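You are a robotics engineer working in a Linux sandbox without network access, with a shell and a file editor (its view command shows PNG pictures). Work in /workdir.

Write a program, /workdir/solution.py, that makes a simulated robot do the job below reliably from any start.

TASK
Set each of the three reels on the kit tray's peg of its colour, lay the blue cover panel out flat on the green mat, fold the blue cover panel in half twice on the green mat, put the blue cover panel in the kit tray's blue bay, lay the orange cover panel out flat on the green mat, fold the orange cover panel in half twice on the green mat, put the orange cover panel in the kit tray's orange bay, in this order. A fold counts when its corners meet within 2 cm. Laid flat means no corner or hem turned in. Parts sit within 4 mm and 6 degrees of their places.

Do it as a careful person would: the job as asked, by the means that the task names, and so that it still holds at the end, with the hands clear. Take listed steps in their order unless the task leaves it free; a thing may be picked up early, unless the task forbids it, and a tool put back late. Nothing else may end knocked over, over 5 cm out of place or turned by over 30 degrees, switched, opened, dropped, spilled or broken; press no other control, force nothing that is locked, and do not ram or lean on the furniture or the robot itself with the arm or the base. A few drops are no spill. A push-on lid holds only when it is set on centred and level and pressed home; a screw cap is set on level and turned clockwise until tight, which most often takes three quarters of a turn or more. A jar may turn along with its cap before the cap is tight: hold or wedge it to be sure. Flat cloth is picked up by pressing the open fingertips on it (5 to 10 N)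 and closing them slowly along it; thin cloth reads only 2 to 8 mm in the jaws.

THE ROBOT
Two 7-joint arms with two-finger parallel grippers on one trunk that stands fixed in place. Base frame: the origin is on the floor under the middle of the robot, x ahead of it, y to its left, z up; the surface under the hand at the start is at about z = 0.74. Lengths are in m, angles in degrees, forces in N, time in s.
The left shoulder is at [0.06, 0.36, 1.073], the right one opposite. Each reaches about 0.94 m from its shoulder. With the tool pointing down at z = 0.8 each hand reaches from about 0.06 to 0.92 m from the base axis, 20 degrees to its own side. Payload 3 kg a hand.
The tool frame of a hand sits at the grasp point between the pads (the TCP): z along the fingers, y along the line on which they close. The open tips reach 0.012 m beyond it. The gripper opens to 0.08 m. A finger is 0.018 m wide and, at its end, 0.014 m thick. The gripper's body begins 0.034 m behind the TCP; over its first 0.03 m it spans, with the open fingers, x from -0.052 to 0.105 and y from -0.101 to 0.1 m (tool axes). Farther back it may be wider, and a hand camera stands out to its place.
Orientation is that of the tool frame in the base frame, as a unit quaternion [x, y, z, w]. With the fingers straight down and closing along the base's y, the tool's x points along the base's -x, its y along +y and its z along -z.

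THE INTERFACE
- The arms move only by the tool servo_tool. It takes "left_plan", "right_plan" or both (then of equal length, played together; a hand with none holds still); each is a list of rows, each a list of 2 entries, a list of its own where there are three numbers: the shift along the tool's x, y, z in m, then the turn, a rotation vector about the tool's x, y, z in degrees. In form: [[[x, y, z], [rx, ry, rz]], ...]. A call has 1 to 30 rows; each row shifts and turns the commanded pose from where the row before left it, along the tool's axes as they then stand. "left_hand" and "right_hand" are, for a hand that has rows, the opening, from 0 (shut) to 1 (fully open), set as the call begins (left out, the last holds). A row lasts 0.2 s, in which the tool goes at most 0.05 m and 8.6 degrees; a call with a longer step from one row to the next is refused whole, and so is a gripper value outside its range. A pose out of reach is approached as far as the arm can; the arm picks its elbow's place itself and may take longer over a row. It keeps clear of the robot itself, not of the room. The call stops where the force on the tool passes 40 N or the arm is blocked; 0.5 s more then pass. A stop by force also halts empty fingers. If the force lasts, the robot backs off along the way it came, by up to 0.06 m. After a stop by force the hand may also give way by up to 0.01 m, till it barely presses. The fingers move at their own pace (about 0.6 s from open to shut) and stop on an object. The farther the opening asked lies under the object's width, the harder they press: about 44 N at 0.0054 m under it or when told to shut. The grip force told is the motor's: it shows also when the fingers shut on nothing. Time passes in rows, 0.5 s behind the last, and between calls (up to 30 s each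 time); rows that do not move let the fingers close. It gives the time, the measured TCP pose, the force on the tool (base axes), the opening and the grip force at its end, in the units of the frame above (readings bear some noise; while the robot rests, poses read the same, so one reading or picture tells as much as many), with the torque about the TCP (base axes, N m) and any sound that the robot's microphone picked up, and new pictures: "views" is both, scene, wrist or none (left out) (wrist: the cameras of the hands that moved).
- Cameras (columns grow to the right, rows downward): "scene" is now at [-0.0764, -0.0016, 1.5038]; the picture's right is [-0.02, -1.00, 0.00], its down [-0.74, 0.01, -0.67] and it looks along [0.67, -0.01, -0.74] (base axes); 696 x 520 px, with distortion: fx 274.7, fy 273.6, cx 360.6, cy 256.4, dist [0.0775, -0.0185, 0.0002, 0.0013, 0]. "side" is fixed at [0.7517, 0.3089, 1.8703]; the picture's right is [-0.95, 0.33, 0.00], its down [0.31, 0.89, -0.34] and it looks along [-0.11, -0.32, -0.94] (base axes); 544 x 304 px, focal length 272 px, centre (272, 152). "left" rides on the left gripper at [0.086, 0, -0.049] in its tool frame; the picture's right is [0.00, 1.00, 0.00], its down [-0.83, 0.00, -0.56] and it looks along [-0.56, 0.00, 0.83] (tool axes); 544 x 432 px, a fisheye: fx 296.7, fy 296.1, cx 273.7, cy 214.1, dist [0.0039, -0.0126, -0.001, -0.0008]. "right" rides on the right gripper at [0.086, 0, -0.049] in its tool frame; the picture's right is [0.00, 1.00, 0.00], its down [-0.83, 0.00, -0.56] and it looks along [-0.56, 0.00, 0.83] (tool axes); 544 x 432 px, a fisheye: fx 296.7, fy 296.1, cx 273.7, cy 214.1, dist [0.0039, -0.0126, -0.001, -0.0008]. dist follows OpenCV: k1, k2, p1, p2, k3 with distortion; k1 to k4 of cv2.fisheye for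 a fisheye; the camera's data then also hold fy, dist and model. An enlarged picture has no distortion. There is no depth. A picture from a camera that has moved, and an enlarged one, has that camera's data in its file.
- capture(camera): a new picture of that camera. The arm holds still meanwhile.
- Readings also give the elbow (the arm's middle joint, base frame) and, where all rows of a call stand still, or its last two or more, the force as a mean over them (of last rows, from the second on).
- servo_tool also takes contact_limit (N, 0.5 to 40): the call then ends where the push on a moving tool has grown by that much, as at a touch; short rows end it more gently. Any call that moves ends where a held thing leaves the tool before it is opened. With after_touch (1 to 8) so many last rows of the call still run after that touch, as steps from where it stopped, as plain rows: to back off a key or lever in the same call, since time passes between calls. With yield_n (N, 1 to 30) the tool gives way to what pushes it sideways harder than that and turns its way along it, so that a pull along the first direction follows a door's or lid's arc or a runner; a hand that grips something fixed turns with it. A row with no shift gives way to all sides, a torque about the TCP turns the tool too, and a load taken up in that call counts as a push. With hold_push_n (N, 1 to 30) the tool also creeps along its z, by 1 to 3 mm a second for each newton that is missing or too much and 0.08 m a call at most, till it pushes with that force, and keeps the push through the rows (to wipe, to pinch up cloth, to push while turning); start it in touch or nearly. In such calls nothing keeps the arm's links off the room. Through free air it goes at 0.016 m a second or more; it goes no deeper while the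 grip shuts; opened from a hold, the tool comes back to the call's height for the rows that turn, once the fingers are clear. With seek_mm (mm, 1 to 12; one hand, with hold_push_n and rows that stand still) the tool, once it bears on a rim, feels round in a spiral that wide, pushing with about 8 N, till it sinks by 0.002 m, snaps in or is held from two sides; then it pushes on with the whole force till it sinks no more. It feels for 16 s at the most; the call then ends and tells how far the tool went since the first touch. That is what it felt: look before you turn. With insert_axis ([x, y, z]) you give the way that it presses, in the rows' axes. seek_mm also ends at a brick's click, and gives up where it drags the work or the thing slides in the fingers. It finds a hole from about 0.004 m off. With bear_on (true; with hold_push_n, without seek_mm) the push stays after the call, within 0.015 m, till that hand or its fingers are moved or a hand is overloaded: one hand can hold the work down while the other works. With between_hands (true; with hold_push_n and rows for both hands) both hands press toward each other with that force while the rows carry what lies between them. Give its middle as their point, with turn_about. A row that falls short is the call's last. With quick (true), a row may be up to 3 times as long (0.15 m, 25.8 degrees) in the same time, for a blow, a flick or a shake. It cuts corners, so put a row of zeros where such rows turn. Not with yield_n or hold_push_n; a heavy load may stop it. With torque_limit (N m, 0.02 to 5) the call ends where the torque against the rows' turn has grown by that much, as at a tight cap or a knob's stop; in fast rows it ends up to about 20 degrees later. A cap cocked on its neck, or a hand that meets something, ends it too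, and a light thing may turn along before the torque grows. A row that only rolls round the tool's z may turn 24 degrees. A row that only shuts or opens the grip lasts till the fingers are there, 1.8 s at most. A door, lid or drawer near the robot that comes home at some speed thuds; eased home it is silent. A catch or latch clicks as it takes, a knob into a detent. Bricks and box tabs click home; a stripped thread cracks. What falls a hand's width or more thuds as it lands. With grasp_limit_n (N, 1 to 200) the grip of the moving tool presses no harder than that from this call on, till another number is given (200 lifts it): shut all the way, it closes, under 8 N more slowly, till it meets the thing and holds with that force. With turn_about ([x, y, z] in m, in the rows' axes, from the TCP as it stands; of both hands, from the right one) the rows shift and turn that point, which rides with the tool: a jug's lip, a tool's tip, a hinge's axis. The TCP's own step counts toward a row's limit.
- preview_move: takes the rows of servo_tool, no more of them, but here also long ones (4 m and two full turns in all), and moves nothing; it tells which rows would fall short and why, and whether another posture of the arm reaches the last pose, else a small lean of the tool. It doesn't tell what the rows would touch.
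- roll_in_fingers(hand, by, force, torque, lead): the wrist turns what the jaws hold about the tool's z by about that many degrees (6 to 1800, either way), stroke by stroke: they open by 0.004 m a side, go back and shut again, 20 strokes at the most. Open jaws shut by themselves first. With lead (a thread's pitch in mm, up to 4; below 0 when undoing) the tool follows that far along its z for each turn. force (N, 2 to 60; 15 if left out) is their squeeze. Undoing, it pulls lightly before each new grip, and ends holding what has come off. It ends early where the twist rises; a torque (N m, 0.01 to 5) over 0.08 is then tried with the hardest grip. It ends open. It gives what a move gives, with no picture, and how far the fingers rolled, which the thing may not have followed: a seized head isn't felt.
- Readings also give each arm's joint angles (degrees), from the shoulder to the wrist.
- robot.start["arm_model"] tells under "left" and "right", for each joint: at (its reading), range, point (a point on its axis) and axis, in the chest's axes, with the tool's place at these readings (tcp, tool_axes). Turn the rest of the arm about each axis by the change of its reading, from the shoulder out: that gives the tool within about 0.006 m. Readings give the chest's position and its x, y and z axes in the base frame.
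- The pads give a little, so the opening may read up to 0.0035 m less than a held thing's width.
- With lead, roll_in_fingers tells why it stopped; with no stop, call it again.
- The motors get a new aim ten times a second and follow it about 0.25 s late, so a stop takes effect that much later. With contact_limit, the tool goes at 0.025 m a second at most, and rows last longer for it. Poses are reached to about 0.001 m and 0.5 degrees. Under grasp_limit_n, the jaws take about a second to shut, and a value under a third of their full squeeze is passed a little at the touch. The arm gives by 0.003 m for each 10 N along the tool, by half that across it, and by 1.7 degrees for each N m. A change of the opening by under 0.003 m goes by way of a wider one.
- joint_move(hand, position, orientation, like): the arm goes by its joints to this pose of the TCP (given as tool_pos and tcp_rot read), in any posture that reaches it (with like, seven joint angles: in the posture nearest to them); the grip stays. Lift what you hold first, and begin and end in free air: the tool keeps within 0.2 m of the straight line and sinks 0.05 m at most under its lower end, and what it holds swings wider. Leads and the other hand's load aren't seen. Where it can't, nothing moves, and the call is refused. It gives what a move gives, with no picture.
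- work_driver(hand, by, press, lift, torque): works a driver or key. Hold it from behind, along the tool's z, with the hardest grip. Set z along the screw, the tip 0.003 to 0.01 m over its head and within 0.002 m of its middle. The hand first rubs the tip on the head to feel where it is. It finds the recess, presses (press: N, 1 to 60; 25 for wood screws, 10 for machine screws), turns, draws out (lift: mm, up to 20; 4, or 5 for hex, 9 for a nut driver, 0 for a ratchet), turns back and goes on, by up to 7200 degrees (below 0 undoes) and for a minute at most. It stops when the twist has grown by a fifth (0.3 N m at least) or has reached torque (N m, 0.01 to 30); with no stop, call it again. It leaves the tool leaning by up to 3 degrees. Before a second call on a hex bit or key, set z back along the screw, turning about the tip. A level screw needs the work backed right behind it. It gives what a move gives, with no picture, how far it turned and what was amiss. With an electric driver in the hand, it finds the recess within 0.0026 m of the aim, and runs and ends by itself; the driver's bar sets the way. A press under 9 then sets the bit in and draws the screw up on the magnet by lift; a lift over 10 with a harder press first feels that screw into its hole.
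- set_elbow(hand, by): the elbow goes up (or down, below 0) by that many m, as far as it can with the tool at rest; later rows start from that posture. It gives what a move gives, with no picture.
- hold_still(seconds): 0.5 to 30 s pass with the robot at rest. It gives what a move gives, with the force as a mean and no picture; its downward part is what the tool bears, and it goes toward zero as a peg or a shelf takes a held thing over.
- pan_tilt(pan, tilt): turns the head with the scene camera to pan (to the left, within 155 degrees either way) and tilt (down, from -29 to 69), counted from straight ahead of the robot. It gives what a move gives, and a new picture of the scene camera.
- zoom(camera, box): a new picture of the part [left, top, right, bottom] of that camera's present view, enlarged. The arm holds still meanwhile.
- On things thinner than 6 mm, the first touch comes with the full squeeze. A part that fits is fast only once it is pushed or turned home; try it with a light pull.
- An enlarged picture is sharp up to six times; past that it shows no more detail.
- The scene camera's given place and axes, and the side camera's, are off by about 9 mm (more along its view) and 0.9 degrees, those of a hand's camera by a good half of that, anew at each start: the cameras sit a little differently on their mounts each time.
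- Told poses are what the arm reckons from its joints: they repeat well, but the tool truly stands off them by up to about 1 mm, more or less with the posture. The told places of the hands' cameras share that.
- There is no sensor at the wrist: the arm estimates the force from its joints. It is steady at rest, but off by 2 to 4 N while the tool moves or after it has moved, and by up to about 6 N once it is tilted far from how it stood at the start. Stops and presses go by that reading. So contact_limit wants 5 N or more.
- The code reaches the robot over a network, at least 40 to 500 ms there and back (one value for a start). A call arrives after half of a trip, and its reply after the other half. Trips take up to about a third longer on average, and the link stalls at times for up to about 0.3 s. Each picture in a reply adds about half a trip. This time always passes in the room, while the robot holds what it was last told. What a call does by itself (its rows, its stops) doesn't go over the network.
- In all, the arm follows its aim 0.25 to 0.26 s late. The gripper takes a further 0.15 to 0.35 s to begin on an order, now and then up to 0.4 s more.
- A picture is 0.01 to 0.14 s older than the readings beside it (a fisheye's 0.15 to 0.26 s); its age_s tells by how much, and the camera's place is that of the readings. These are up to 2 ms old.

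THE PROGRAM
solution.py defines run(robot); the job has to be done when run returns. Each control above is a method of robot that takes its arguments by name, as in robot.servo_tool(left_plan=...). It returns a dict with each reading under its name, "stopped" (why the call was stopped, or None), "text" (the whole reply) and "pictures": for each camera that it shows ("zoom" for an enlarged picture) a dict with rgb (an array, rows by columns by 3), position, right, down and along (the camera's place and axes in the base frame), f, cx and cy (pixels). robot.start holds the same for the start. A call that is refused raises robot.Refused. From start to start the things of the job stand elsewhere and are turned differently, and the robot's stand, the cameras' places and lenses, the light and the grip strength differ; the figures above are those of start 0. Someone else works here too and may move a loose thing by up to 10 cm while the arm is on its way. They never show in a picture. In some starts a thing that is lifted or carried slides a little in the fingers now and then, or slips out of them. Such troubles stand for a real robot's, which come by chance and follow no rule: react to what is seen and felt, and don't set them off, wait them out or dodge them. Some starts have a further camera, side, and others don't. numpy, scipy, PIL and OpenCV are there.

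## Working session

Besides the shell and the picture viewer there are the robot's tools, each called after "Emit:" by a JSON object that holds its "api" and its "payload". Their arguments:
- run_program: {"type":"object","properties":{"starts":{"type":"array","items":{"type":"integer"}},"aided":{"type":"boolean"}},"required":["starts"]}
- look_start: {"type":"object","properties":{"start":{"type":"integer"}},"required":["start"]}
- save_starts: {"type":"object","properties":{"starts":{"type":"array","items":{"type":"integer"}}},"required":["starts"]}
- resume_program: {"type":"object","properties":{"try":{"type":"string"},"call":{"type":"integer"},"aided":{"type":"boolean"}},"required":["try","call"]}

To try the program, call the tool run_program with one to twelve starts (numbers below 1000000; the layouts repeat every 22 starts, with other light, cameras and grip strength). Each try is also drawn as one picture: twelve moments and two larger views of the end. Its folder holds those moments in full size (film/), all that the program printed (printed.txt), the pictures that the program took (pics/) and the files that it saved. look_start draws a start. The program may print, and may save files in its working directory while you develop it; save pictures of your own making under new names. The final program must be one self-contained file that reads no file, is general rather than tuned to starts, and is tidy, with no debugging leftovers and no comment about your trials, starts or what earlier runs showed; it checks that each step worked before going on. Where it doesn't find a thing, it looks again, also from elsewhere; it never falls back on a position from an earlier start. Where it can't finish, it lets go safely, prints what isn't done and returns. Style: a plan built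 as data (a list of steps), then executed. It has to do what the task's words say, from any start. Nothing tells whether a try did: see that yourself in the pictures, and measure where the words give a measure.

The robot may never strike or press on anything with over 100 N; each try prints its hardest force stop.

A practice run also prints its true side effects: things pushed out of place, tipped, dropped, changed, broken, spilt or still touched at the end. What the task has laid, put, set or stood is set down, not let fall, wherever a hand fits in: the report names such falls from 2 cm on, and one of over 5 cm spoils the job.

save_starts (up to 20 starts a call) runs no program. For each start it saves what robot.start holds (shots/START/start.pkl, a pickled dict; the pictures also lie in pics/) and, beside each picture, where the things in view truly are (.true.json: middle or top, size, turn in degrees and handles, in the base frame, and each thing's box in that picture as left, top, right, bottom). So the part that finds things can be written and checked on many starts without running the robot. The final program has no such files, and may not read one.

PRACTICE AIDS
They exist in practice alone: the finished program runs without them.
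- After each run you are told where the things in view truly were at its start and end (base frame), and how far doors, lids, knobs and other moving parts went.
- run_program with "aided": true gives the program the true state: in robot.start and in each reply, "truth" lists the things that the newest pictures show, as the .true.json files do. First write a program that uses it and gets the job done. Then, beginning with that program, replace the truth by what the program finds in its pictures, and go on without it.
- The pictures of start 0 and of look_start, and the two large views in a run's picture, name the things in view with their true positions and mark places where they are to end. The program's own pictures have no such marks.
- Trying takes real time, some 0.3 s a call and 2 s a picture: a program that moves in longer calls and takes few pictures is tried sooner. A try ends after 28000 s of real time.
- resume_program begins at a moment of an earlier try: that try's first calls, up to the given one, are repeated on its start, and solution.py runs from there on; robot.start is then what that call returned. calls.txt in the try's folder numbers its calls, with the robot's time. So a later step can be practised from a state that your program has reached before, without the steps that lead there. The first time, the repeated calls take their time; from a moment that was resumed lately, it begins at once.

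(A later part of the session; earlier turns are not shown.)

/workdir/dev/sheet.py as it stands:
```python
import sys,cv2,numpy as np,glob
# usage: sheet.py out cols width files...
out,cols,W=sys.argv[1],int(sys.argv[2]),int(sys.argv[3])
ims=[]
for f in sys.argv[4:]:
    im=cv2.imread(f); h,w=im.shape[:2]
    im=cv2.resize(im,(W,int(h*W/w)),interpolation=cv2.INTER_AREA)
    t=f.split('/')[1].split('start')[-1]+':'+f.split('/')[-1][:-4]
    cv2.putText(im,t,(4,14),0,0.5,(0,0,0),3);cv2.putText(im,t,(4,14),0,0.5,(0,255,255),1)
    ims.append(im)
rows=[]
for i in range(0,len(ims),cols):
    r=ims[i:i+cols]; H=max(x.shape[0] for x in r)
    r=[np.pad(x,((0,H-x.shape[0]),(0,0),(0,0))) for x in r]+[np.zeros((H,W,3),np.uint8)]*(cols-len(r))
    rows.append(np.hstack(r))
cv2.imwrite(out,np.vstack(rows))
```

Emit:
{"api": "run_program", "payload": {"starts": [18,40,62,84,106,128,150,172,194,216,238,260], "aided": true}}

```text
start 18: the program ran to its end; ended at 116 s after 69 calls; force stops 2, the hardest at 40 N; side effects: none; picture: runs/041_start18/film.png
truly, at the start (base frame, m): kit tray middle [0.573, -0.461, 0.775], turned 93.0 degrees; orange thread reel middle [0.721, -0.237, 0.765], turned -95.0 degrees; blue thread reel middle [0.789, -0.08, 0.765], turned 156.0 degrees; elastic reel middle [0.707, -0.064, 0.757], turned -94.0 degrees; blue cover panel middle [0.401, 0.231, 0.738], its own corners [[0.272, 0.398, 0.693], [0.281, 0.058, 0.713], [0.547, 0.068, 0.742], [0.524, 0.409, 0.741]], 98% lying open; green mat top [0.49, -0.085, 0.742], turned -90.0 degrees; kit tray's blue bay top [0.688, -0.454, 0.744], turned 93.0 degrees; orange cover panel middle [0.664, 0.266, 0.741], its own corners [[0.789, 0.074, 0.74], [0.827, 0.413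, 0.74], [0.548, 0.452, 0.741], [0.51, 0.113, 0.743]], 100% lying open; kit tray's orange bay top [0.458, -0.467, 0.744], turned 93.0 degrees
truly, at the end (base frame, m): kit tray middle [0.573, -0.461, 0.775], turned 93.0 degrees; orange thread reel middle [0.721, -0.237, 0.765], turned -95.0 degrees; blue thread reel middle [0.789, -0.08, 0.765], turned 156.0 degrees; elastic reel middle [0.707, -0.064, 0.757], turned -94.0 degrees; blue cover panel middle [0.488, -0.094, 0.758], its own corners [[0.423, -0.041, 0.742], [0.417, -0.066, 0.745], [0.515, -0.087, 0.742], [0.493, -0.092, 0.745]], 24% lying open; green mat top [0.49, -0.085, 0.742], turned -90.0 degrees; kit tray's blue bay top [0.688, -0.454, 0.744], turned 93.0 degrees; orange cover panel middle [0.753, 0.326, 0.74], its own corners [[0.877, 0.133, 0.74], [0.916, 0.472, 0.74], [0.637, 0.512, 0.741], [0.6, 0.173, 0.742]], 100% lying open; kit tray's orange bay top [0.458, -0.467, 0.744], turned 93.0 degrees
truly, parts that move: top grey cabinet drawer slides from 0 (shut) to 315 (open) mm: 0 at the start, 0 to 0 on the way, 0 at the end; second grey cabinet drawer slides from 0 (shut) to 315 (open) mm: 0 at the start, 0 to 0 on the way, 0 at the end
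variant 0 0.005 0.005 0.055
PINCH 55.1:6:6.9/55.1:8:6.5 1.9:6:7.1/2.2:8:6.5 1.9:6:7.1/1.9:8:6.6 [34]
state[39] near -13,5 far -14,4 len 280/281 ang -2.4 top 23 c1 364,14
drag [ 0.  -9.9  0.2]
state[46] near -13,-2 far -14,-3 len 280/281 ang -2.4 top 23 c1 364,14
drag [ 0.  -2.9  0.2]
state[53] near -12,-3 far -14,-4 len 279/281 ang -2.4 top 22 c1 364,14
PINCH 3.5:1:6.2/5.4:5:6.6
pinched[64] near -4,-8 far -14,-15 len 270/280 ang -2.5 top 50 c1 364,10
fold2[69] @462,-72 -39,31,0 -45,6,3 53,-15,0 31,-20,3 top 70 MAX 103

start 40: the program ran to its end; ended at 119 s after 68 calls; force stops 0; side effects: none; picture: runs/041_start40/film.png
truly, at the start (base frame, m): kit tray middle [0.573, -0.461, 0.775], turned 93.0 degrees; orange thread reel middle [0.721, -0.237, 0.765], turned -95.0 degrees; blue thread reel middle [0.789, -0.08, 0.765], turned 156.0 degrees; elastic reel middle [0.707, -0.064, 0.757], turned -94.0 degrees; blue cover panel middle [0.401, 0.231, 0.738], its own corners [[0.272, 0.398, 0.693], [0.281, 0.058, 0.713], [0.547, 0.068, 0.742], [0.524, 0.409, 0.741]], 98% lying open; green mat top [0.49, -0.085, 0.742], turned -90.0 degrees; kit tray's blue bay top [0.688, -0.454, 0.744], turned 93.0 degrees; orange cover panel middle [0.664, 0.266, 0.741], its own corners [[0.789, 0.074, 0.74], [0.827, 0.413, 0.74], [0.548, 0.452, 0.741], [0.51, 0.113, 0.743]], 100% lying open; kit tray's orange bay top [0.458, -0.467, 0.744], turned 93.0 degrees
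truly, at the end (base frame, m): kit tray middle [0.573, -0.461, 0.775], turned 93.0 degrees; orange thread reel middle [0.721, -0.237, 0.765], turned -95.0 degrees; blue thread reel middle [0.789, -0.08, 0.765], turned 156.0 degrees; elastic reel middle [0.707, -0.064, 0.757], turned -94.0 degrees; blue cover panel middle [0.504, -0.053, 0.747], its own corners [[0.451, 0.046, 0.746], [0.437, 0.04, 0.742], [0.44, 0.03, 0.742], [0.439, 0.001, 0.742]], 28% lying open; green mat top [0.49, -0.085, 0.742], turned -90.0 degrees; kit tray's blue bay top [0.688, -0.454, 0.744], turned 93.0 degrees; orange cover panel middle [0.754, 0.325, 0.74], its own corners [[0.877, 0.132, 0.74], [0.917, 0.471, 0.74], [0.638, 0.511, 0.741], [0.599, 0.172, 0.741]], 100% lying open; kit tray's orange bay top [0.458, -0.467, 0.744], turned 93.0 degrees
truly, parts that move: top grey cabinet drawer slides from 0 (shut) to 315 (open) mm: 0 at the start, 0 to 0 on the way, 0 at the end; second grey cabinet drawer slides from 0 (shut) to 315 (open) mm: 0 at the start, 0 to 0 on the way, 0 at the end
variant 1 0.008 0.005 0.055
PINCH 55.0:8:6.6/55.0:6:6.5 1.9:6:6.7/1.9:5:6.5 1.8:6:6.5/1.8:5:6.5 [35]
state[40] near 11,8 far 13,-16 len 281/278 ang 1.2 top 15 c1 341,13
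drag [ 0.  -0.7  4.9]
state[47] near 11,7 far 12,-13 len 279/278 ang 1.2 top 15 c1 341,13
drag [ 0.  -1.8  4.1]
state[55] near 11,6 far 11,-13 len 278/278 ang 1.2 top 15 c1 341,13
PINCH 1.9:4:6.3/8.3:8:5.8
pinched[63] near 14,1 far 7,-31 len 238/242 ang 3.3 top 48 c1 362,20
fold2[68] @442,29 9,17,4 -5,11,0 -2,1,0 -3,-28,0 top 34 MAX 47

start 62: the program ran to its end; ended at 121 s after 69 calls; force stops 0; side effects: none; picture: runs/041_start62/film.png
truly, at the start (base frame, m): kit tray middle [0.573, -0.461, 0.775], turned 93.0 degrees; orange thread reel middle [0.721, -0.237, 0.765], turned -95.0 degrees; blue thread reel middle [0.789, -0.08, 0.765], turned 156.0 degrees; elastic reel middle [0.707, -0.064, 0.757], turned -94.0 degrees; blue cover panel middle [0.401, 0.231, 0.738], its own corners [[0.272, 0.398, 0.693], [0.281, 0.058, 0.713], [0.547, 0.068, 0.742], [0.524, 0.409, 0.741]], 98% lying open; green mat top [0.49, -0.085, 0.742], turned -90.0 degrees; kit tray's blue bay top [0.688, -0.454, 0.744], turned 93.0 degrees; orange cover panel middle [0.664, 0.266, 0.741], its own corners [[0.789, 0.074, 0.74], [0.827, 0.413, 0.74], [0.548, 0.452, 0.741], [0.51, 0.113, 0.743]], 100% lying open; kit tray's orange bay top [0.458, -0.467, 0.744], turned 93.0 degrees
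truly, at the end (base frame, m): kit tray middle [0.573, -0.461, 0.775], turned 93.0 degrees; orange thread reel middle [0.721, -0.237, 0.765], turned -95.0 degrees; blue thread reel middle [0.789, -0.08, 0.765], turned 156.0 degrees; elastic reel middle [0.707, -0.064, 0.757], turned -94.0 degrees; blue cover panel middle [0.508, -0.056, 0.748], its own corners [[0.434, 0.035, 0.743], [0.432, 0.023, 0.742], [0.456, 0.031, 0.743], [0.452, 0.008, 0.742]], 27% lying open; green mat top [0.49, -0.085, 0.742], turned -90.0 degrees; kit tray's blue bay top [0.688, -0.454, 0.744], turned 93.0 degrees; orange cover panel middle [0.754, 0.325, 0.74], its own corners [[0.877, 0.132, 0.74], [0.917, 0.471, 0.74], [0.638, 0.511, 0.741], [0.6, 0.172, 0.74]], 100% lying open; kit tray's orange bay top [0.458, -0.467, 0.744], turned 93.0 degrees
truly, parts that move: top grey cabinet drawer slides from 0 (shut) to 315 (open) mm: 0 at the start, 0 to 0 on the way, 0 at the end; second grey cabinet drawer slides from 0 (shut) to 315 (open) mm: 0 at the start, 0 to 0 on the way, 0 at the end
variant 2 0.011 0.005 0.055
PINCH 55.1:8:6.8/55.1:6:6.2 2.3:5:6.9/1.9:7:6.2 1.9:5:6.9/1.9:6:6.2 [34]
state[39] near -3,1 far -6,-19 len 279/281 ang 1.8 top 25 c1 349,13
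drag [0.  3.9 4.1]
state[46] near -5,1 far -6,-12 len 280/281 ang 1.8 top 22 c1 349,13
drag [0.  0.3 2.7]
state[53] near -6,1 far -7,-10 len 280/281 ang 1.8 top 21 c1 349,13
PINCH 1.9:20:6.1/2.3:12:5.6
pinched[64] near -3,5 far -10,-5 len 236/243 ang 5.4 top 30 c1 363,0
fold2[69] @444,24 -10,11,1 -12,-1,0 13,7,1 9,-16,0 top 28 MAX 32

start 84: the program ran to its end; ended at 127 s after 69 calls; force stops 1, the hardest at 40 N; side effects: none; picture: runs/041_start84/film.png
truly, at the start (base frame, m): kit tray middle [0.573, -0.461, 0.775], turned 93.0 degrees; orange thread reel middle [0.721, -0.237, 0.765], turned -95.0 degrees; blue thread reel middle [0.789, -0.08, 0.765], turned 156.0 degrees; elastic reel middle [0.707, -0.064, 0.757], turned -94.0 degrees; blue cover panel middle [0.401, 0.231, 0.738], its own corners [[0.272, 0.398, 0.693], [0.281, 0.058, 0.713], [0.547, 0.068, 0.742], [0.524, 0.409, 0.741]], 98% lying open; green mat top [0.49, -0.085, 0.742], turned -90.0 degrees; kit tray's blue bay top [0.688, -0.454, 0.744], turned 93.0 degrees; orange cover panel middle [0.664, 0.266, 0.741], its own corners [[0.789, 0.074, 0.74], [0.827, 0.413, 0.74], [0.548, 0.452, 0.741], [0.51, 0.113, 0.743]], 100% lying open; kit tray's orange bay top [0.458, -0.467, 0.744], turned 93.0 degrees
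truly, at the end (base frame, m): kit tray middle [0.573, -0.461, 0.775], turned 93.0 degrees; orange thread reel middle [0.721, -0.237, 0.765], turned -95.0 degrees; blue thread reel middle [0.789, -0.08, 0.765], turned 156.0 degrees; elastic reel middle [0.707, -0.064, 0.757], turned -94.0 degrees; blue cover panel middle [0.5, -0.051, 0.747], its own corners [[0.421, 0.023, 0.742], [0.431, 0.03, 0.743], [0.437, 0.041, 0.742], [0.457, 0.031, 0.742]], 27% lying open; green mat top [0.49, -0.085, 0.742], turned -90.0 degrees; kit tray's blue bay top [0.688, -0.454, 0.744], turned 93.0 degrees; orange cover panel middle [0.754, 0.325, 0.74], its own corners [[0.878, 0.131, 0.74], [0.918, 0.471, 0.74], [0.638, 0.51, 0.741], [0.601, 0.172, 0.74]], 100% lying open; kit tray's orange bay top [0.458, -0.467, 0.744], turned 93.0 degrees
truly, parts that move: top grey cabinet drawer slides from 0 (shut) to 315 (open) mm: 0 at the start, 0 to 0 on the way, 0 at the end; second grey cabinet drawer slides from 0 (shut) to 315 (open) mm: 0 at the start, 0 to 0 on the way, 0 at the end
variant 3 0.005 0.005 0.045
PINCH 54.9:7:6.7/54.9:8:7.0 2.1:6:6.4/2.1:7:6.9 1.8:5:6.4/1.8:8:7.0 [34]
state[39] near -12,4 far -13,-1 len 281/281 ang -3.1 top 23 c1 364,17
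drag [ 0.  -6.8  1. ]
state[46] near -12,-1 far -13,-3 len 281/281 ang -3.1 top 20 c1 364,17
drag [ 0.  -3.3  0.4]
state[53] near -12,-2 far -13,-4 len 281/281 ang -3.1 top 19 c1 364,17
PINCH 2.1:4:7.9/7.8:4:7.8
pinched[64] near -7,-5 far -14,-12 len 241/248 ang 0.5 top 52 c1 371,17
fold2[69] @436,31 -16,-8,0 -6,-1,1 1,10,0 21,-0,0 top 41 MAX 37

start 106: the program ran to its end; ended at 132 s after 63 calls; force stops 1, the hardest at 40 N; side effects: none; picture: runs/041_start106/film.png
truly, at the start (base frame, m): kit tray middle [0.573, -0.461, 0.775], turned 93.0 degrees; orange thread reel middle [0.721, -0.237, 0.765], turned -95.0 degrees; blue thread reel middle [0.789, -0.08, 0.765], turned 156.0 degrees; elastic reel middle [0.707, -0.064, 0.757], turned -94.0 degrees; blue cover panel middle [0.401, 0.231, 0.738], its own corners [[0.272, 0.398, 0.693], [0.281, 0.058, 0.713], [0.547, 0.068, 0.742], [0.524, 0.409, 0.741]], 98% lying open; green mat top [0.49, -0.085, 0.742], turned -90.0 degrees; kit tray's blue bay top [0.688, -0.454, 0.744], turned 93.0 degrees; orange cover panel middle [0.664, 0.266, 0.741], its own corners [[0.789, 0.074, 0.74], [0.827, 0.413, 0.74], [0.548, 0.452, 0.741], [0.51, 0.113, 0.743]], 100% lying open; kit tray's orange bay top [0.458, -0.467, 0.744], turned 93.0 degrees
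truly, at the end (base frame, m): kit tray middle [0.573, -0.461, 0.775], turned 93.0 degrees; orange thread reel middle [0.721, -0.237, 0.765], turned -95.0 degrees; blue thread reel middle [0.789, -0.08, 0.765], turned 156.0 degrees; elastic reel middle [0.707, -0.064, 0.757], turned -94.0 degrees; blue cover panel middle [0.484, -0.07, 0.747], its own corners [[0.346, 0.002, 0.743], [0.354, 0.009, 0.742], [0.6, 0.022, 0.742], [0.605, 0.004, 0.743]], 46% lying open; green mat top [0.49, -0.085, 0.742], turned -90.0 degrees; kit tray's blue bay top [0.688, -0.454, 0.744], turned 93.0 degrees; orange cover panel middle [0.754, 0.326, 0.74], its own corners [[0.877, 0.133, 0.74], [0.917, 0.472, 0.74], [0.638, 0.512, 0.741], [0.599, 0.173, 0.74]], 100% lying open; kit tray's orange bay top [0.458, -0.467, 0.744], turned 93.0 degrees
truly, parts that move: top grey cabinet drawer slides from 0 (shut) to 315 (open) mm: 0 at the start, 0 to 0 on the way, 0 at the end; second grey cabinet drawer slides from 0 (shut) to 315 (open) mm: 0 at the start, 0 to 0 on the way, 0 at the end
variant 4 0.008 0.005 0.045
PINCH 55.0:9:6.7/55.0:7:6.5 2.2:8:6.8/11.4:6:6.5 2.0:7:6.9/8.7:7:6.5 [35]
state[40] near -14,-15 far -14,-16 len 282/282 ang 0.8 top 24 c1 349,18
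drag [ 0.  10.3  0.2]
state[47] near -13,-5 far -13,-7 len 282/282 ang 0.8 top 23 c1 349,18
PINCH 8.1:2:7.3/6.8:2:6.9
pinched[58] near -12,-13 far 3,-18 len 265/251 ang 3.9 top 53 c1 351,14
STOP 59 stopped in row 4 (left hand): the held thing left the tool; the commanded pose i
fold2[63] @476,9 -130,-7,1 -122,-0,0 124,13,0 129,-5,1 top 30 MAX 259

start 128: the program ran to its end; ended at 110 s after 60 calls; force stops 2, the hardest at 40 N; side effects: none; picture: runs/041_start128/film.png
truly, at the start (base frame, m): kit tray middle [0.573, -0.461, 0.775], turned 93.0 degrees; orange thread reel middle [0.721, -0.237, 0.765], turned -95.0 degrees; blue thread reel middle [0.789, -0.08, 0.765], turned 156.0 degrees; elastic reel middle [0.707, -0.064, 0.757], turned -94.0 degrees; blue cover panel middle [0.401, 0.231, 0.738], its own corners [[0.272, 0.398, 0.693], [0.281, 0.058, 0.713], [0.547, 0.068, 0.742], [0.524, 0.409, 0.741]], 98% lying open; green mat top [0.49, -0.085, 0.742], turned -90.0 degrees; kit tray's blue bay top [0.688, -0.454, 0.744], turned 93.0 degrees; orange cover panel middle [0.664, 0.266, 0.741], its own corners [[0.789, 0.074, 0.74], [0.827, 0.413, 0.74], [0.548, 0.452, 0.741], [0.51, 0.113, 0.743]], 100% lying open; kit tray's orange bay top [0.458, -0.467, 0.744], turned 93.0 degrees
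truly, at the end (base frame, m): kit tray middle [0.573, -0.461, 0.775], turned 93.0 degrees; orange thread reel middle [0.721, -0.237, 0.765], turned -95.0 degrees; blue thread reel middle [0.789, -0.08, 0.765], turned 156.0 degrees; elastic reel middle [0.707, -0.064, 0.757], turned -94.0 degrees; blue cover panel middle [0.486, -0.101, 0.764], its own corners [[0.435, -0.087, 0.754], [0.429, -0.066, 0.75], [0.517, -0.098, 0.742], [0.507, -0.065, 0.742]], 18% lying open; green mat top [0.49, -0.085, 0.742], turned -90.0 degrees; kit tray's blue bay top [0.688, -0.454, 0.744], turned 93.0 degrees; orange cover panel middle [0.754, 0.324, 0.74], its own corners [[0.88, 0.132, 0.74], [0.915, 0.472, 0.74], [0.636, 0.509, 0.741], [0.603, 0.169, 0.742]], 100% lying open; kit tray's orange bay top [0.458, -0.467, 0.744], turned 93.0 degrees
truly, parts that move: top grey cabinet drawer slides from 0 (shut) to 315 (open) mm: 0 at the start, 0 to 0 on the way, 0 at the end; second grey cabinet drawer slides from 0 (shut) to 315 (open) mm: 0 at the start, 0 to 0 on the way, 0 at the end
variant 5 0.011 0.005 0.045
PINCH 55.1:8:6.6/55.1:6:6.4 1.8:8:6.8/2.1:6:6.5 1.8:8:6.8/1.8:6:6.5 [32]
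state[37] near -15,-25 far -14,-17 len 283/282 ang -2.4 top 24 c1 359,32
drag [ 0.  15.6 -1.6]
state[44] near -14,-10 far -14,-5 len 282/282 ang -2.2 top 21 c1 359,32
PINCH 0.0:5:6.3/8.6:6:6.1
pinched[55] near -2,-12 far -5,-17 len 258/260 ang -3.1 top 53 c1 372,30
fold2[60] @472,-79 -37,-8,12 -43,13,8 45,-19,0 35,14,0 top 72 MAX 94

start 150: the program ran to its end; ended at 114 s after 67 calls; force stops 0; side effects: none; picture: runs/041_start150/film.png
truly, at the start (base frame, m): kit tray middle [0.573, -0.46, 0.775], turned 93.0 degrees; orange thread reel middle [0.721, -0.237, 0.765], turned -95.0 degrees; blue thread reel middle [0.789, -0.08, 0.765], turned 156.0 degrees; elastic reel middle [0.707, -0.064, 0.757], turned -94.0 degrees; blue cover panel middle [0.401, 0.231, 0.738], its own corners [[0.272, 0.398, 0.693], [0.281, 0.058, 0.713], [0.547, 0.069, 0.742], [0.524, 0.409, 0.741]], 98% lying open; green mat top [0.49, -0.085, 0.742], turned -90.0 degrees; kit tray's blue bay top [0.689, -0.454, 0.744], turned 93.0 degrees; orange cover panel middle [0.664, 0.266, 0.741], its own corners [[0.789, 0.074, 0.74], [0.827, 0.413, 0.74], [0.547, 0.452, 0.741], [0.51, 0.113, 0.743]], 100% lying open; kit tray's orange bay top [0.458, -0.467, 0.744], turned 93.0 degrees
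truly, at the end (base frame, m): kit tray middle [0.573, -0.46, 0.775], turned 93.0 degrees; orange thread reel middle [0.721, -0.237, 0.765], turned -95.0 degrees; blue thread reel middle [0.789, -0.08, 0.765], turned 156.0 degrees; elastic reel middle [0.707, -0.064, 0.757], turned -94.0 degrees; blue cover panel middle [0.502, -0.052, 0.747], its own corners [[0.436, 0.033, 0.743], [0.435, 0.036, 0.743], [0.435, 0.031, 0.742], [0.442, 0.015, 0.742]], 26% lying open; green mat top [0.49, -0.085, 0.742], turned -90.0 degrees; kit tray's blue bay top [0.689, -0.454, 0.744], turned 93.0 degrees; orange cover panel middle [0.754, 0.325, 0.74], its own corners [[0.877, 0.132, 0.74], [0.917, 0.471, 0.74], [0.638, 0.512, 0.741], [0.6, 0.173, 0.742]], 100% lying open; kit tray's orange bay top [0.458, -0.467, 0.744], turned 93.0 degrees
truly, parts that move: top grey cabinet drawer slides from 0 (shut) to 315 (open) mm: 0 at the start, 0 to 0 on the way, 0 at the end; second grey cabinet drawer slides from 0 (shut) to 315 (open) mm: 0 at the start, 0 to 0 on the way, 0 at the end
variant 6 0.005 0.008 0.055
PINCH 55.4:8:6.4/55.0:8:6.8 7.4:7:6.8/2.0:7:7.0 7.4:7:6.9/2.0:7:7.0 [34]
state[39] near -10,2 far -10,-3 len 282/281 ang -2.9 top 26 c1 366,21
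drag [ 0.  -7.5  1.2]
state[46] near -10,-2 far -10,-7 len 282/281 ang -2.9 top 25 c1 366,21
drag [ 0. -3.  1.]
state[53] near -10,-3 far -10,-8 len 282/281 ang -2.9 top 25 c1 366,21
PINCH 2.0:5:6.6/2.3:6:6.1
pinched[62] near -2,-4 far -7,-16 len 244/249 ang -2.3 top 49 c1 378,22
fold2[67] @437,29 -1,4,1 -2,7,1 -2,2,0 5,-14,0 top 29 MAX 22

start 172: the program ran to its end; ended at 127 s after 63 calls; force stops 0; side effects: none; picture: runs/041_start172/film.png
truly, at the start (base frame, m): kit tray middle [0.573, -0.461, 0.775], turned 93.0 degrees; orange thread reel middle [0.721, -0.237, 0.765], turned -95.0 degrees; blue thread reel middle [0.789, -0.08, 0.765], turned 156.0 degrees; elastic reel middle [0.707, -0.064, 0.757], turned -94.0 degrees; blue cover panel middle [0.401, 0.231, 0.738], its own corners [[0.272, 0.398, 0.693], [0.281, 0.058, 0.713], [0.547, 0.068, 0.742], [0.524, 0.409, 0.741]], 98% lying open; green mat top [0.49, -0.085, 0.742], turned -90.0 degrees; kit tray's blue bay top [0.688, -0.454, 0.744], turned 93.0 degrees; orange cover panel middle [0.664, 0.266, 0.741], its own corners [[0.789, 0.074, 0.74], [0.827, 0.413, 0.74], [0.548, 0.452, 0.741], [0.51, 0.113, 0.743]], 100% lying open; kit tray's orange bay top [0.458, -0.467, 0.744], turned 93.0 degrees
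truly, at the end (base frame, m): kit tray middle [0.573, -0.461, 0.775], turned 93.0 degrees; orange thread reel middle [0.721, -0.237, 0.765], turned -95.0 degrees; blue thread reel middle [0.789, -0.08, 0.765], turned 156.0 degrees; elastic reel middle [0.707, -0.064, 0.757], turned -94.0 degrees; blue cover panel middle [0.51, -0.059, 0.748], its own corners [[0.431, -0.023, 0.744], [0.435, 0.027, 0.745], [0.439, 0.035, 0.746], [0.452, 0.006, 0.742]], 28% lying open; green mat top [0.49, -0.085, 0.742], turned -90.0 degrees; kit tray's blue bay top [0.688, -0.454, 0.744], turned 93.0 degrees; orange cover panel middle [0.754, 0.326, 0.74], its own corners [[0.878, 0.133, 0.74], [0.916, 0.472, 0.74], [0.637, 0.511, 0.741], [0.602, 0.172, 0.743]], 100% lying open; kit tray's orange bay top [0.458, -0.467, 0.744], turned 93.0 degrees
truly, parts that move: top grey cabinet drawer slides from 0 (shut) to 315 (open) mm: 0 at the start, 0 to 0 on the way, 0 at the end; second grey cabinet drawer slides from 0 (shut) to 315 (open) mm: 0 at the start, 0 to 0 on the way, 0 at the end
variant 7 0.008 0.008 0.055
PINCH 55.0:7:6.4/55.0:7:6.8 2.0:6:6.5/2.0:5:6.7 1.8:7:6.5/1.8:7:6.7 [34]
state[39] near -7,-12 far -2,-16 len 281/276 ang 0.4 top 15 c1 345,14
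drag [0.  6.  0.8]
state[47] near -7,-9 far -2,-12 len 281/276 ang 0.4 top 20 c1 345,14
PINCH 1.8:6:6.6/2.2:5:6.3
pinched[58] near 3,-13 far -4,-29 len 246/253 ang 3.6 top 49 c1 354,6
fold2[63] @439,11 -8,-34,2 -4,16,3 -0,24,4 13,-5,0 top 42 MAX 59

start 194: the program ran to its end; ended at 118 s after 61 calls; force stops 0; side effects: none; picture: runs/041_start194/film.png
truly, at the start (base frame, m): kit tray middle [0.573, -0.46, 0.775], turned 93.0 degrees; orange thread reel middle [0.721, -0.237, 0.765], turned -95.0 degrees; blue thread reel middle [0.789, -0.08, 0.765], turned 156.0 degrees; elastic reel middle [0.707, -0.064, 0.757], turned -94.0 degrees; blue cover panel middle [0.401, 0.231, 0.738], its own corners [[0.272, 0.398, 0.693], [0.281, 0.058, 0.713], [0.547, 0.069, 0.742], [0.524, 0.409, 0.741]], 98% lying open; green mat top [0.49, -0.085, 0.742], turned -90.0 degrees; kit tray's blue bay top [0.689, -0.454, 0.744], turned 93.0 degrees; orange cover panel middle [0.664, 0.266, 0.741], its own corners [[0.789, 0.074, 0.74], [0.827, 0.413, 0.74], [0.547, 0.452, 0.741], [0.51, 0.113, 0.743]], 100% lying open; kit tray's orange bay top [0.458, -0.467, 0.744], turned 93.0 degrees
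truly, at the end (base frame, m): kit tray middle [0.573, -0.46, 0.775], turned 93.0 degrees; orange thread reel middle [0.721, -0.237, 0.765], turned -95.0 degrees; blue thread reel middle [0.789, -0.08, 0.765], turned 156.0 degrees; elastic reel middle [0.707, -0.064, 0.757], turned -94.0 degrees; blue cover panel middle [0.488, -0.018, 0.752], its own corners [[0.439, 0.076, 0.743], [0.453, 0.072, 0.743], [0.469, 0.096, 0.743], [0.485, 0.066, 0.742]], 26% lying open; green mat top [0.49, -0.085, 0.742], turned -90.0 degrees; kit tray's blue bay top [0.689, -0.454, 0.744], turned 93.0 degrees; orange cover panel middle [0.753, 0.326, 0.74], its own corners [[0.876, 0.132, 0.74], [0.917, 0.471, 0.74], [0.638, 0.512, 0.741], [0.598, 0.174, 0.741]], 100% lying open; kit tray's orange bay top [0.458, -0.467, 0.744], turned 93.0 degrees
truly, parts that move: top grey cabinet drawer slides from 0 (shut) to 315 (open) mm: 0 at the start, 0 to 0 on the way, 0 at the end; second grey cabinet drawer slides from 0 (shut) to 315 (open) mm: 0 at the start, 0 to 0 on the way, 0 at the end
variant 8 0.011 0.008 0.055
PINCH 55.0:8:6.2/55.0:9:6.8 8.6:8:6.7/1.8:8:6.8 8.4:6:6.7/1.8:10:6.8 [35]
state[40] near -20,-30 far -20,-21 len 282/282 ang 0.0 top 22 c1 353,21
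drag [ 0.  17.5 -1.8]
state[47] near -19,-10 far -19,-10 len 282/282 ang 0.2 top 25 c1 353,21
PINCH 1.8:4:6.6/0.0:11:6.0
pinched[56] near -18,-2 far -15,-14 len 248/245 ang 0.9 top 34 c1 364,27
fold2[61] @462,78 -23,-2,1 -9,-6,1 7,19,1 23,-11,0 top 36 MAX 47

start 216: the program ran to its end; ended at 119 s after 71 calls; force stops 0; side effects: none; picture: runs/041_start216/film.png
truly, at the start (base frame, m): kit tray middle [0.573, -0.461, 0.775], turned 93.0 degrees; orange thread reel middle [0.721, -0.237, 0.765], turned -95.0 degrees; blue thread reel middle [0.789, -0.08, 0.765], turned 156.0 degrees; elastic reel middle [0.707, -0.064, 0.757], turned -94.0 degrees; blue cover panel middle [0.401, 0.231, 0.738], its own corners [[0.272, 0.398, 0.693], [0.281, 0.058, 0.713], [0.547, 0.068, 0.742], [0.524, 0.409, 0.741]], 98% lying open; green mat top [0.49, -0.085, 0.742], turned -90.0 degrees; kit tray's blue bay top [0.688, -0.454, 0.744], turned 93.0 degrees; orange cover panel middle [0.664, 0.266, 0.741], its own corners [[0.789, 0.074, 0.74], [0.827, 0.413, 0.74], [0.548, 0.452, 0.741], [0.51, 0.113, 0.743]], 100% lying open; kit tray's orange bay top [0.458, -0.467, 0.744], turned 93.0 degrees
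truly, at the end (base frame, m): kit tray middle [0.573, -0.461, 0.775], turned 93.0 degrees; orange thread reel middle [0.721, -0.237, 0.765], turned -95.0 degrees; blue thread reel middle [0.789, -0.08, 0.765], turned 156.0 degrees; elastic reel middle [0.707, -0.064, 0.757], turned -94.0 degrees; blue cover panel middle [0.503, -0.053, 0.748], its own corners [[0.443, 0.042, 0.742], [0.435, 0.032, 0.744], [0.44, 0.028, 0.742], [0.442, 0.008, 0.742]], 27% lying open; green mat top [0.49, -0.085, 0.742], turned -90.0 degrees; kit tray's blue bay top [0.688, -0.454, 0.744], turned 93.0 degrees; orange cover panel middle [0.754, 0.326, 0.74], its own corners [[0.878, 0.133, 0.74], [0.917, 0.472, 0.74], [0.638, 0.512, 0.741], [0.599, 0.173, 0.74]], 100% lying open; kit tray's orange bay top [0.458, -0.467, 0.744], turned 93.0 degrees
truly, parts that move: top grey cabinet drawer slides from 0 (shut) to 315 (open) mm: 0 at the start, 0 to 0 on the way, 0 at the end; second grey cabinet drawer slides from 0 (shut) to 315 (open) mm: 0 at the start, 0 to 0 on the way, 0 at the end
variant 9 0.005 0.008 0.045
PINCH 55.1:7:6.6/55.1:7:5.8 1.9:6:6.6/2.2:6:5.9 1.9:6:6.6/2.2:6:5.9 [35]
state[40] near -9,8 far -8,-3 len 283/281 ang -1.8 top 24 c1 361,15
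drag [  0.  -10.2   2.2]
state[48] near -8,-0 far -8,-10 len 282/281 ang -1.8 top 19 c1 361,15
drag [ 0.  -2.7  2. ]
state[56] near -8,-0 far -8,-10 len 282/281 ang -1.8 top 18 c1 361,15
PINCH 2.2:5:6.5/1.9:15:5.6
pinched[66] near 1,3 far 3,-23 len 254/251 ang -2.1 top 33 c1 372,16
fold2[71] @440,28 3,14,0 -5,4,2 0,0,0 2,-20,0 top 43 MAX 34

start 238: the program ran to its end; ended at 121 s after 73 calls; force stops 2, the hardest at 40 N; side effects: none; picture: runs/041_start238/film.png
truly, at the start (base frame, m): kit tray middle [0.573, -0.461, 0.775], turned 93.0 degrees; orange thread reel middle [0.721, -0.237, 0.765], turned -95.0 degrees; blue thread reel middle [0.789, -0.08, 0.765], turned 156.0 degrees; elastic reel middle [0.707, -0.064, 0.757], turned -94.0 degrees; blue cover panel middle [0.401, 0.231, 0.738], its own corners [[0.272, 0.398, 0.693], [0.281, 0.058, 0.713], [0.547, 0.068, 0.742], [0.524, 0.409, 0.741]], 98% lying open; green mat top [0.49, -0.085, 0.742], turned -90.0 degrees; kit tray's blue bay top [0.688, -0.454, 0.744], turned 93.0 degrees; orange cover panel middle [0.664, 0.266, 0.741], its own corners [[0.789, 0.074, 0.74], [0.827, 0.413, 0.74], [0.548, 0.452, 0.741], [0.51, 0.113, 0.743]], 100% lying open; kit tray's orange bay top [0.458, -0.467, 0.744], turned 93.0 degrees
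truly, at the end (base frame, m): kit tray middle [0.573, -0.461, 0.775], turned 93.0 degrees; orange thread reel middle [0.721, -0.237, 0.765], turned -95.0 degrees; blue thread reel middle [0.789, -0.08, 0.765], turned 156.0 degrees; elastic reel middle [0.707, -0.064, 0.757], turned -94.0 degrees; blue cover panel middle [0.482, -0.115, 0.761], its own corners [[0.417, -0.167, 0.758], [0.387, -0.127, 0.744], [0.533, -0.059, 0.742], [0.507, -0.071, 0.743]], 20% lying open; green mat top [0.49, -0.085, 0.742], turned -90.0 degrees; kit tray's blue bay top [0.688, -0.454, 0.744], turned 93.0 degrees; orange cover panel middle [0.754, 0.325, 0.74], its own corners [[0.879, 0.133, 0.74], [0.916, 0.472, 0.74], [0.636, 0.509, 0.741], [0.603, 0.17, 0.742]], 100% lying open; kit tray's orange bay top [0.458, -0.467, 0.744], turned 93.0 degrees
truly, parts that move: top grey cabinet drawer slides from 0 (shut) to 315 (open) mm: 0 at the start, 0 to 0 on the way, 0 at the end; second grey cabinet drawer slides from 0 (shut) to 315 (open) mm: 0 at the start, 0 to 0 on the way, 0 at the end
variant 10 0.008 0.008 0.045
PINCH 55.0:7:6.4/55.2:6:6.4 1.8:10:6.5/1.8:5:6.6 1.8:9:6.5/1.8:5:6.6 [35]
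state[40] near -3,-8 far 1,-17 len 281/277 ang 0.0 top 15 c1 345,15
drag [0.  4.5 1.8]
state[49] near -4,-7 far 1,-14 len 282/277 ang 0.0 top 17 c1 345,15
drag [0.  2.5 1.4]
state[57] near -4,-6 far 0,-12 len 281/277 ang 0.0 top 18 c1 345,15
PINCH 0.0:1:7.2/2.1:4:6.4
pinched[68] near 1,-20 far -5,-28 len 273/279 ang 3.1 top 27 c1 345,8
fold2[73] @461,-106 -44,-61,16 -74,-21,2 72,47,0 46,35,1 top 61 MAX 161

start 260: the program ran to its end; ended at 127 s after 60 calls; force stops 0; side effects: none; picture: runs/041_start260/film.png
truly, at the start (base frame, m): kit tray middle [0.573, -0.461, 0.775], turned 93.0 degrees; orange thread reel middle [0.721, -0.237, 0.765], turned -95.0 degrees; blue thread reel middle [0.789, -0.08, 0.765], turned 156.0 degrees; elastic reel middle [0.707, -0.064, 0.757], turned -94.0 degrees; blue cover panel middle [0.401, 0.231, 0.738], its own corners [[0.272, 0.398, 0.693], [0.281, 0.058, 0.713], [0.547, 0.068, 0.742], [0.524, 0.409, 0.741]], 98% lying open; green mat top [0.49, -0.085, 0.742], turned -90.0 degrees; kit tray's blue bay top [0.688, -0.454, 0.744], turned 93.0 degrees; orange cover panel middle [0.664, 0.266, 0.741], its own corners [[0.789, 0.074, 0.74], [0.827, 0.413, 0.74], [0.548, 0.452, 0.741], [0.51, 0.113, 0.743]], 100% lying open; kit tray's orange bay top [0.458, -0.467, 0.744], turned 93.0 degrees
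truly, at the end (base frame, m): kit tray middle [0.573, -0.461, 0.775], turned 93.0 degrees; orange thread reel middle [0.721, -0.237, 0.765], turned -95.0 degrees; blue thread reel middle [0.789, -0.08, 0.765], turned 156.0 degrees; elastic reel middle [0.707, -0.064, 0.757], turned -94.0 degrees; blue cover panel middle [0.507, -0.062, 0.749], its own corners [[0.434, 0.02, 0.744], [0.437, 0.028, 0.742], [0.441, 0.029, 0.742], [0.447, -0.015, 0.742]], 26% lying open; green mat top [0.49, -0.085, 0.742], turned -90.0 degrees; kit tray's blue bay top [0.688, -0.454, 0.744], turned 93.0 degrees; orange cover panel middle [0.753, 0.325, 0.74], its own corners [[0.876, 0.132, 0.74], [0.917, 0.471, 0.74], [0.638, 0.512, 0.741], [0.598, 0.173, 0.74]], 100% lying open; kit tray's orange bay top [0.458, -0.467, 0.744], turned 93.0 degrees
truly, parts that move: top grey cabinet drawer slides from 0 (shut) to 315 (open) mm: 0 at the start, 0 to 0 on the way, 0 at the end; second grey cabinet drawer slides from 0 (shut) to 315 (open) mm: 0 at the start, 0 to 0 on the way, 0 at the end
variant 11 0.011 0.008 0.045
PINCH 55.1:7:6.1/55.1:6:6.2 2.1:7:6.3/2.1:4:6.2 1.8:5:6.3/1.8:4:6.2 [34]
state[39] near -15,-23 far -14,-18 len 282/281 ang -1.0 top 24 c1 358,27
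drag [ 0.  12.8 -1. ]
state[46] near -13,-10 far -13,-7 len 281/281 ang -1.0 top 23 c1 358,27
PINCH 1.8:22:6.8/2.1:4:6.1
pinched[55] near -8,-14 far -16,-17 len 236/244 ang -1.6 top 49 c1 375,30
fold2[60] @440,16 -6,5,2 -3,12,0 1,14,0 7,-30,0 top 39 MAX 44
```

```bash
cd /workdir
L=""; for s in 18 128 238 106 150 260; do L="$L $(ls runs/041_start$s/pics/*zoom.png | tail -3)"; done; python3 dev/sheet.py dev/s.png 6 330 $L
```

```text
(no output)
```

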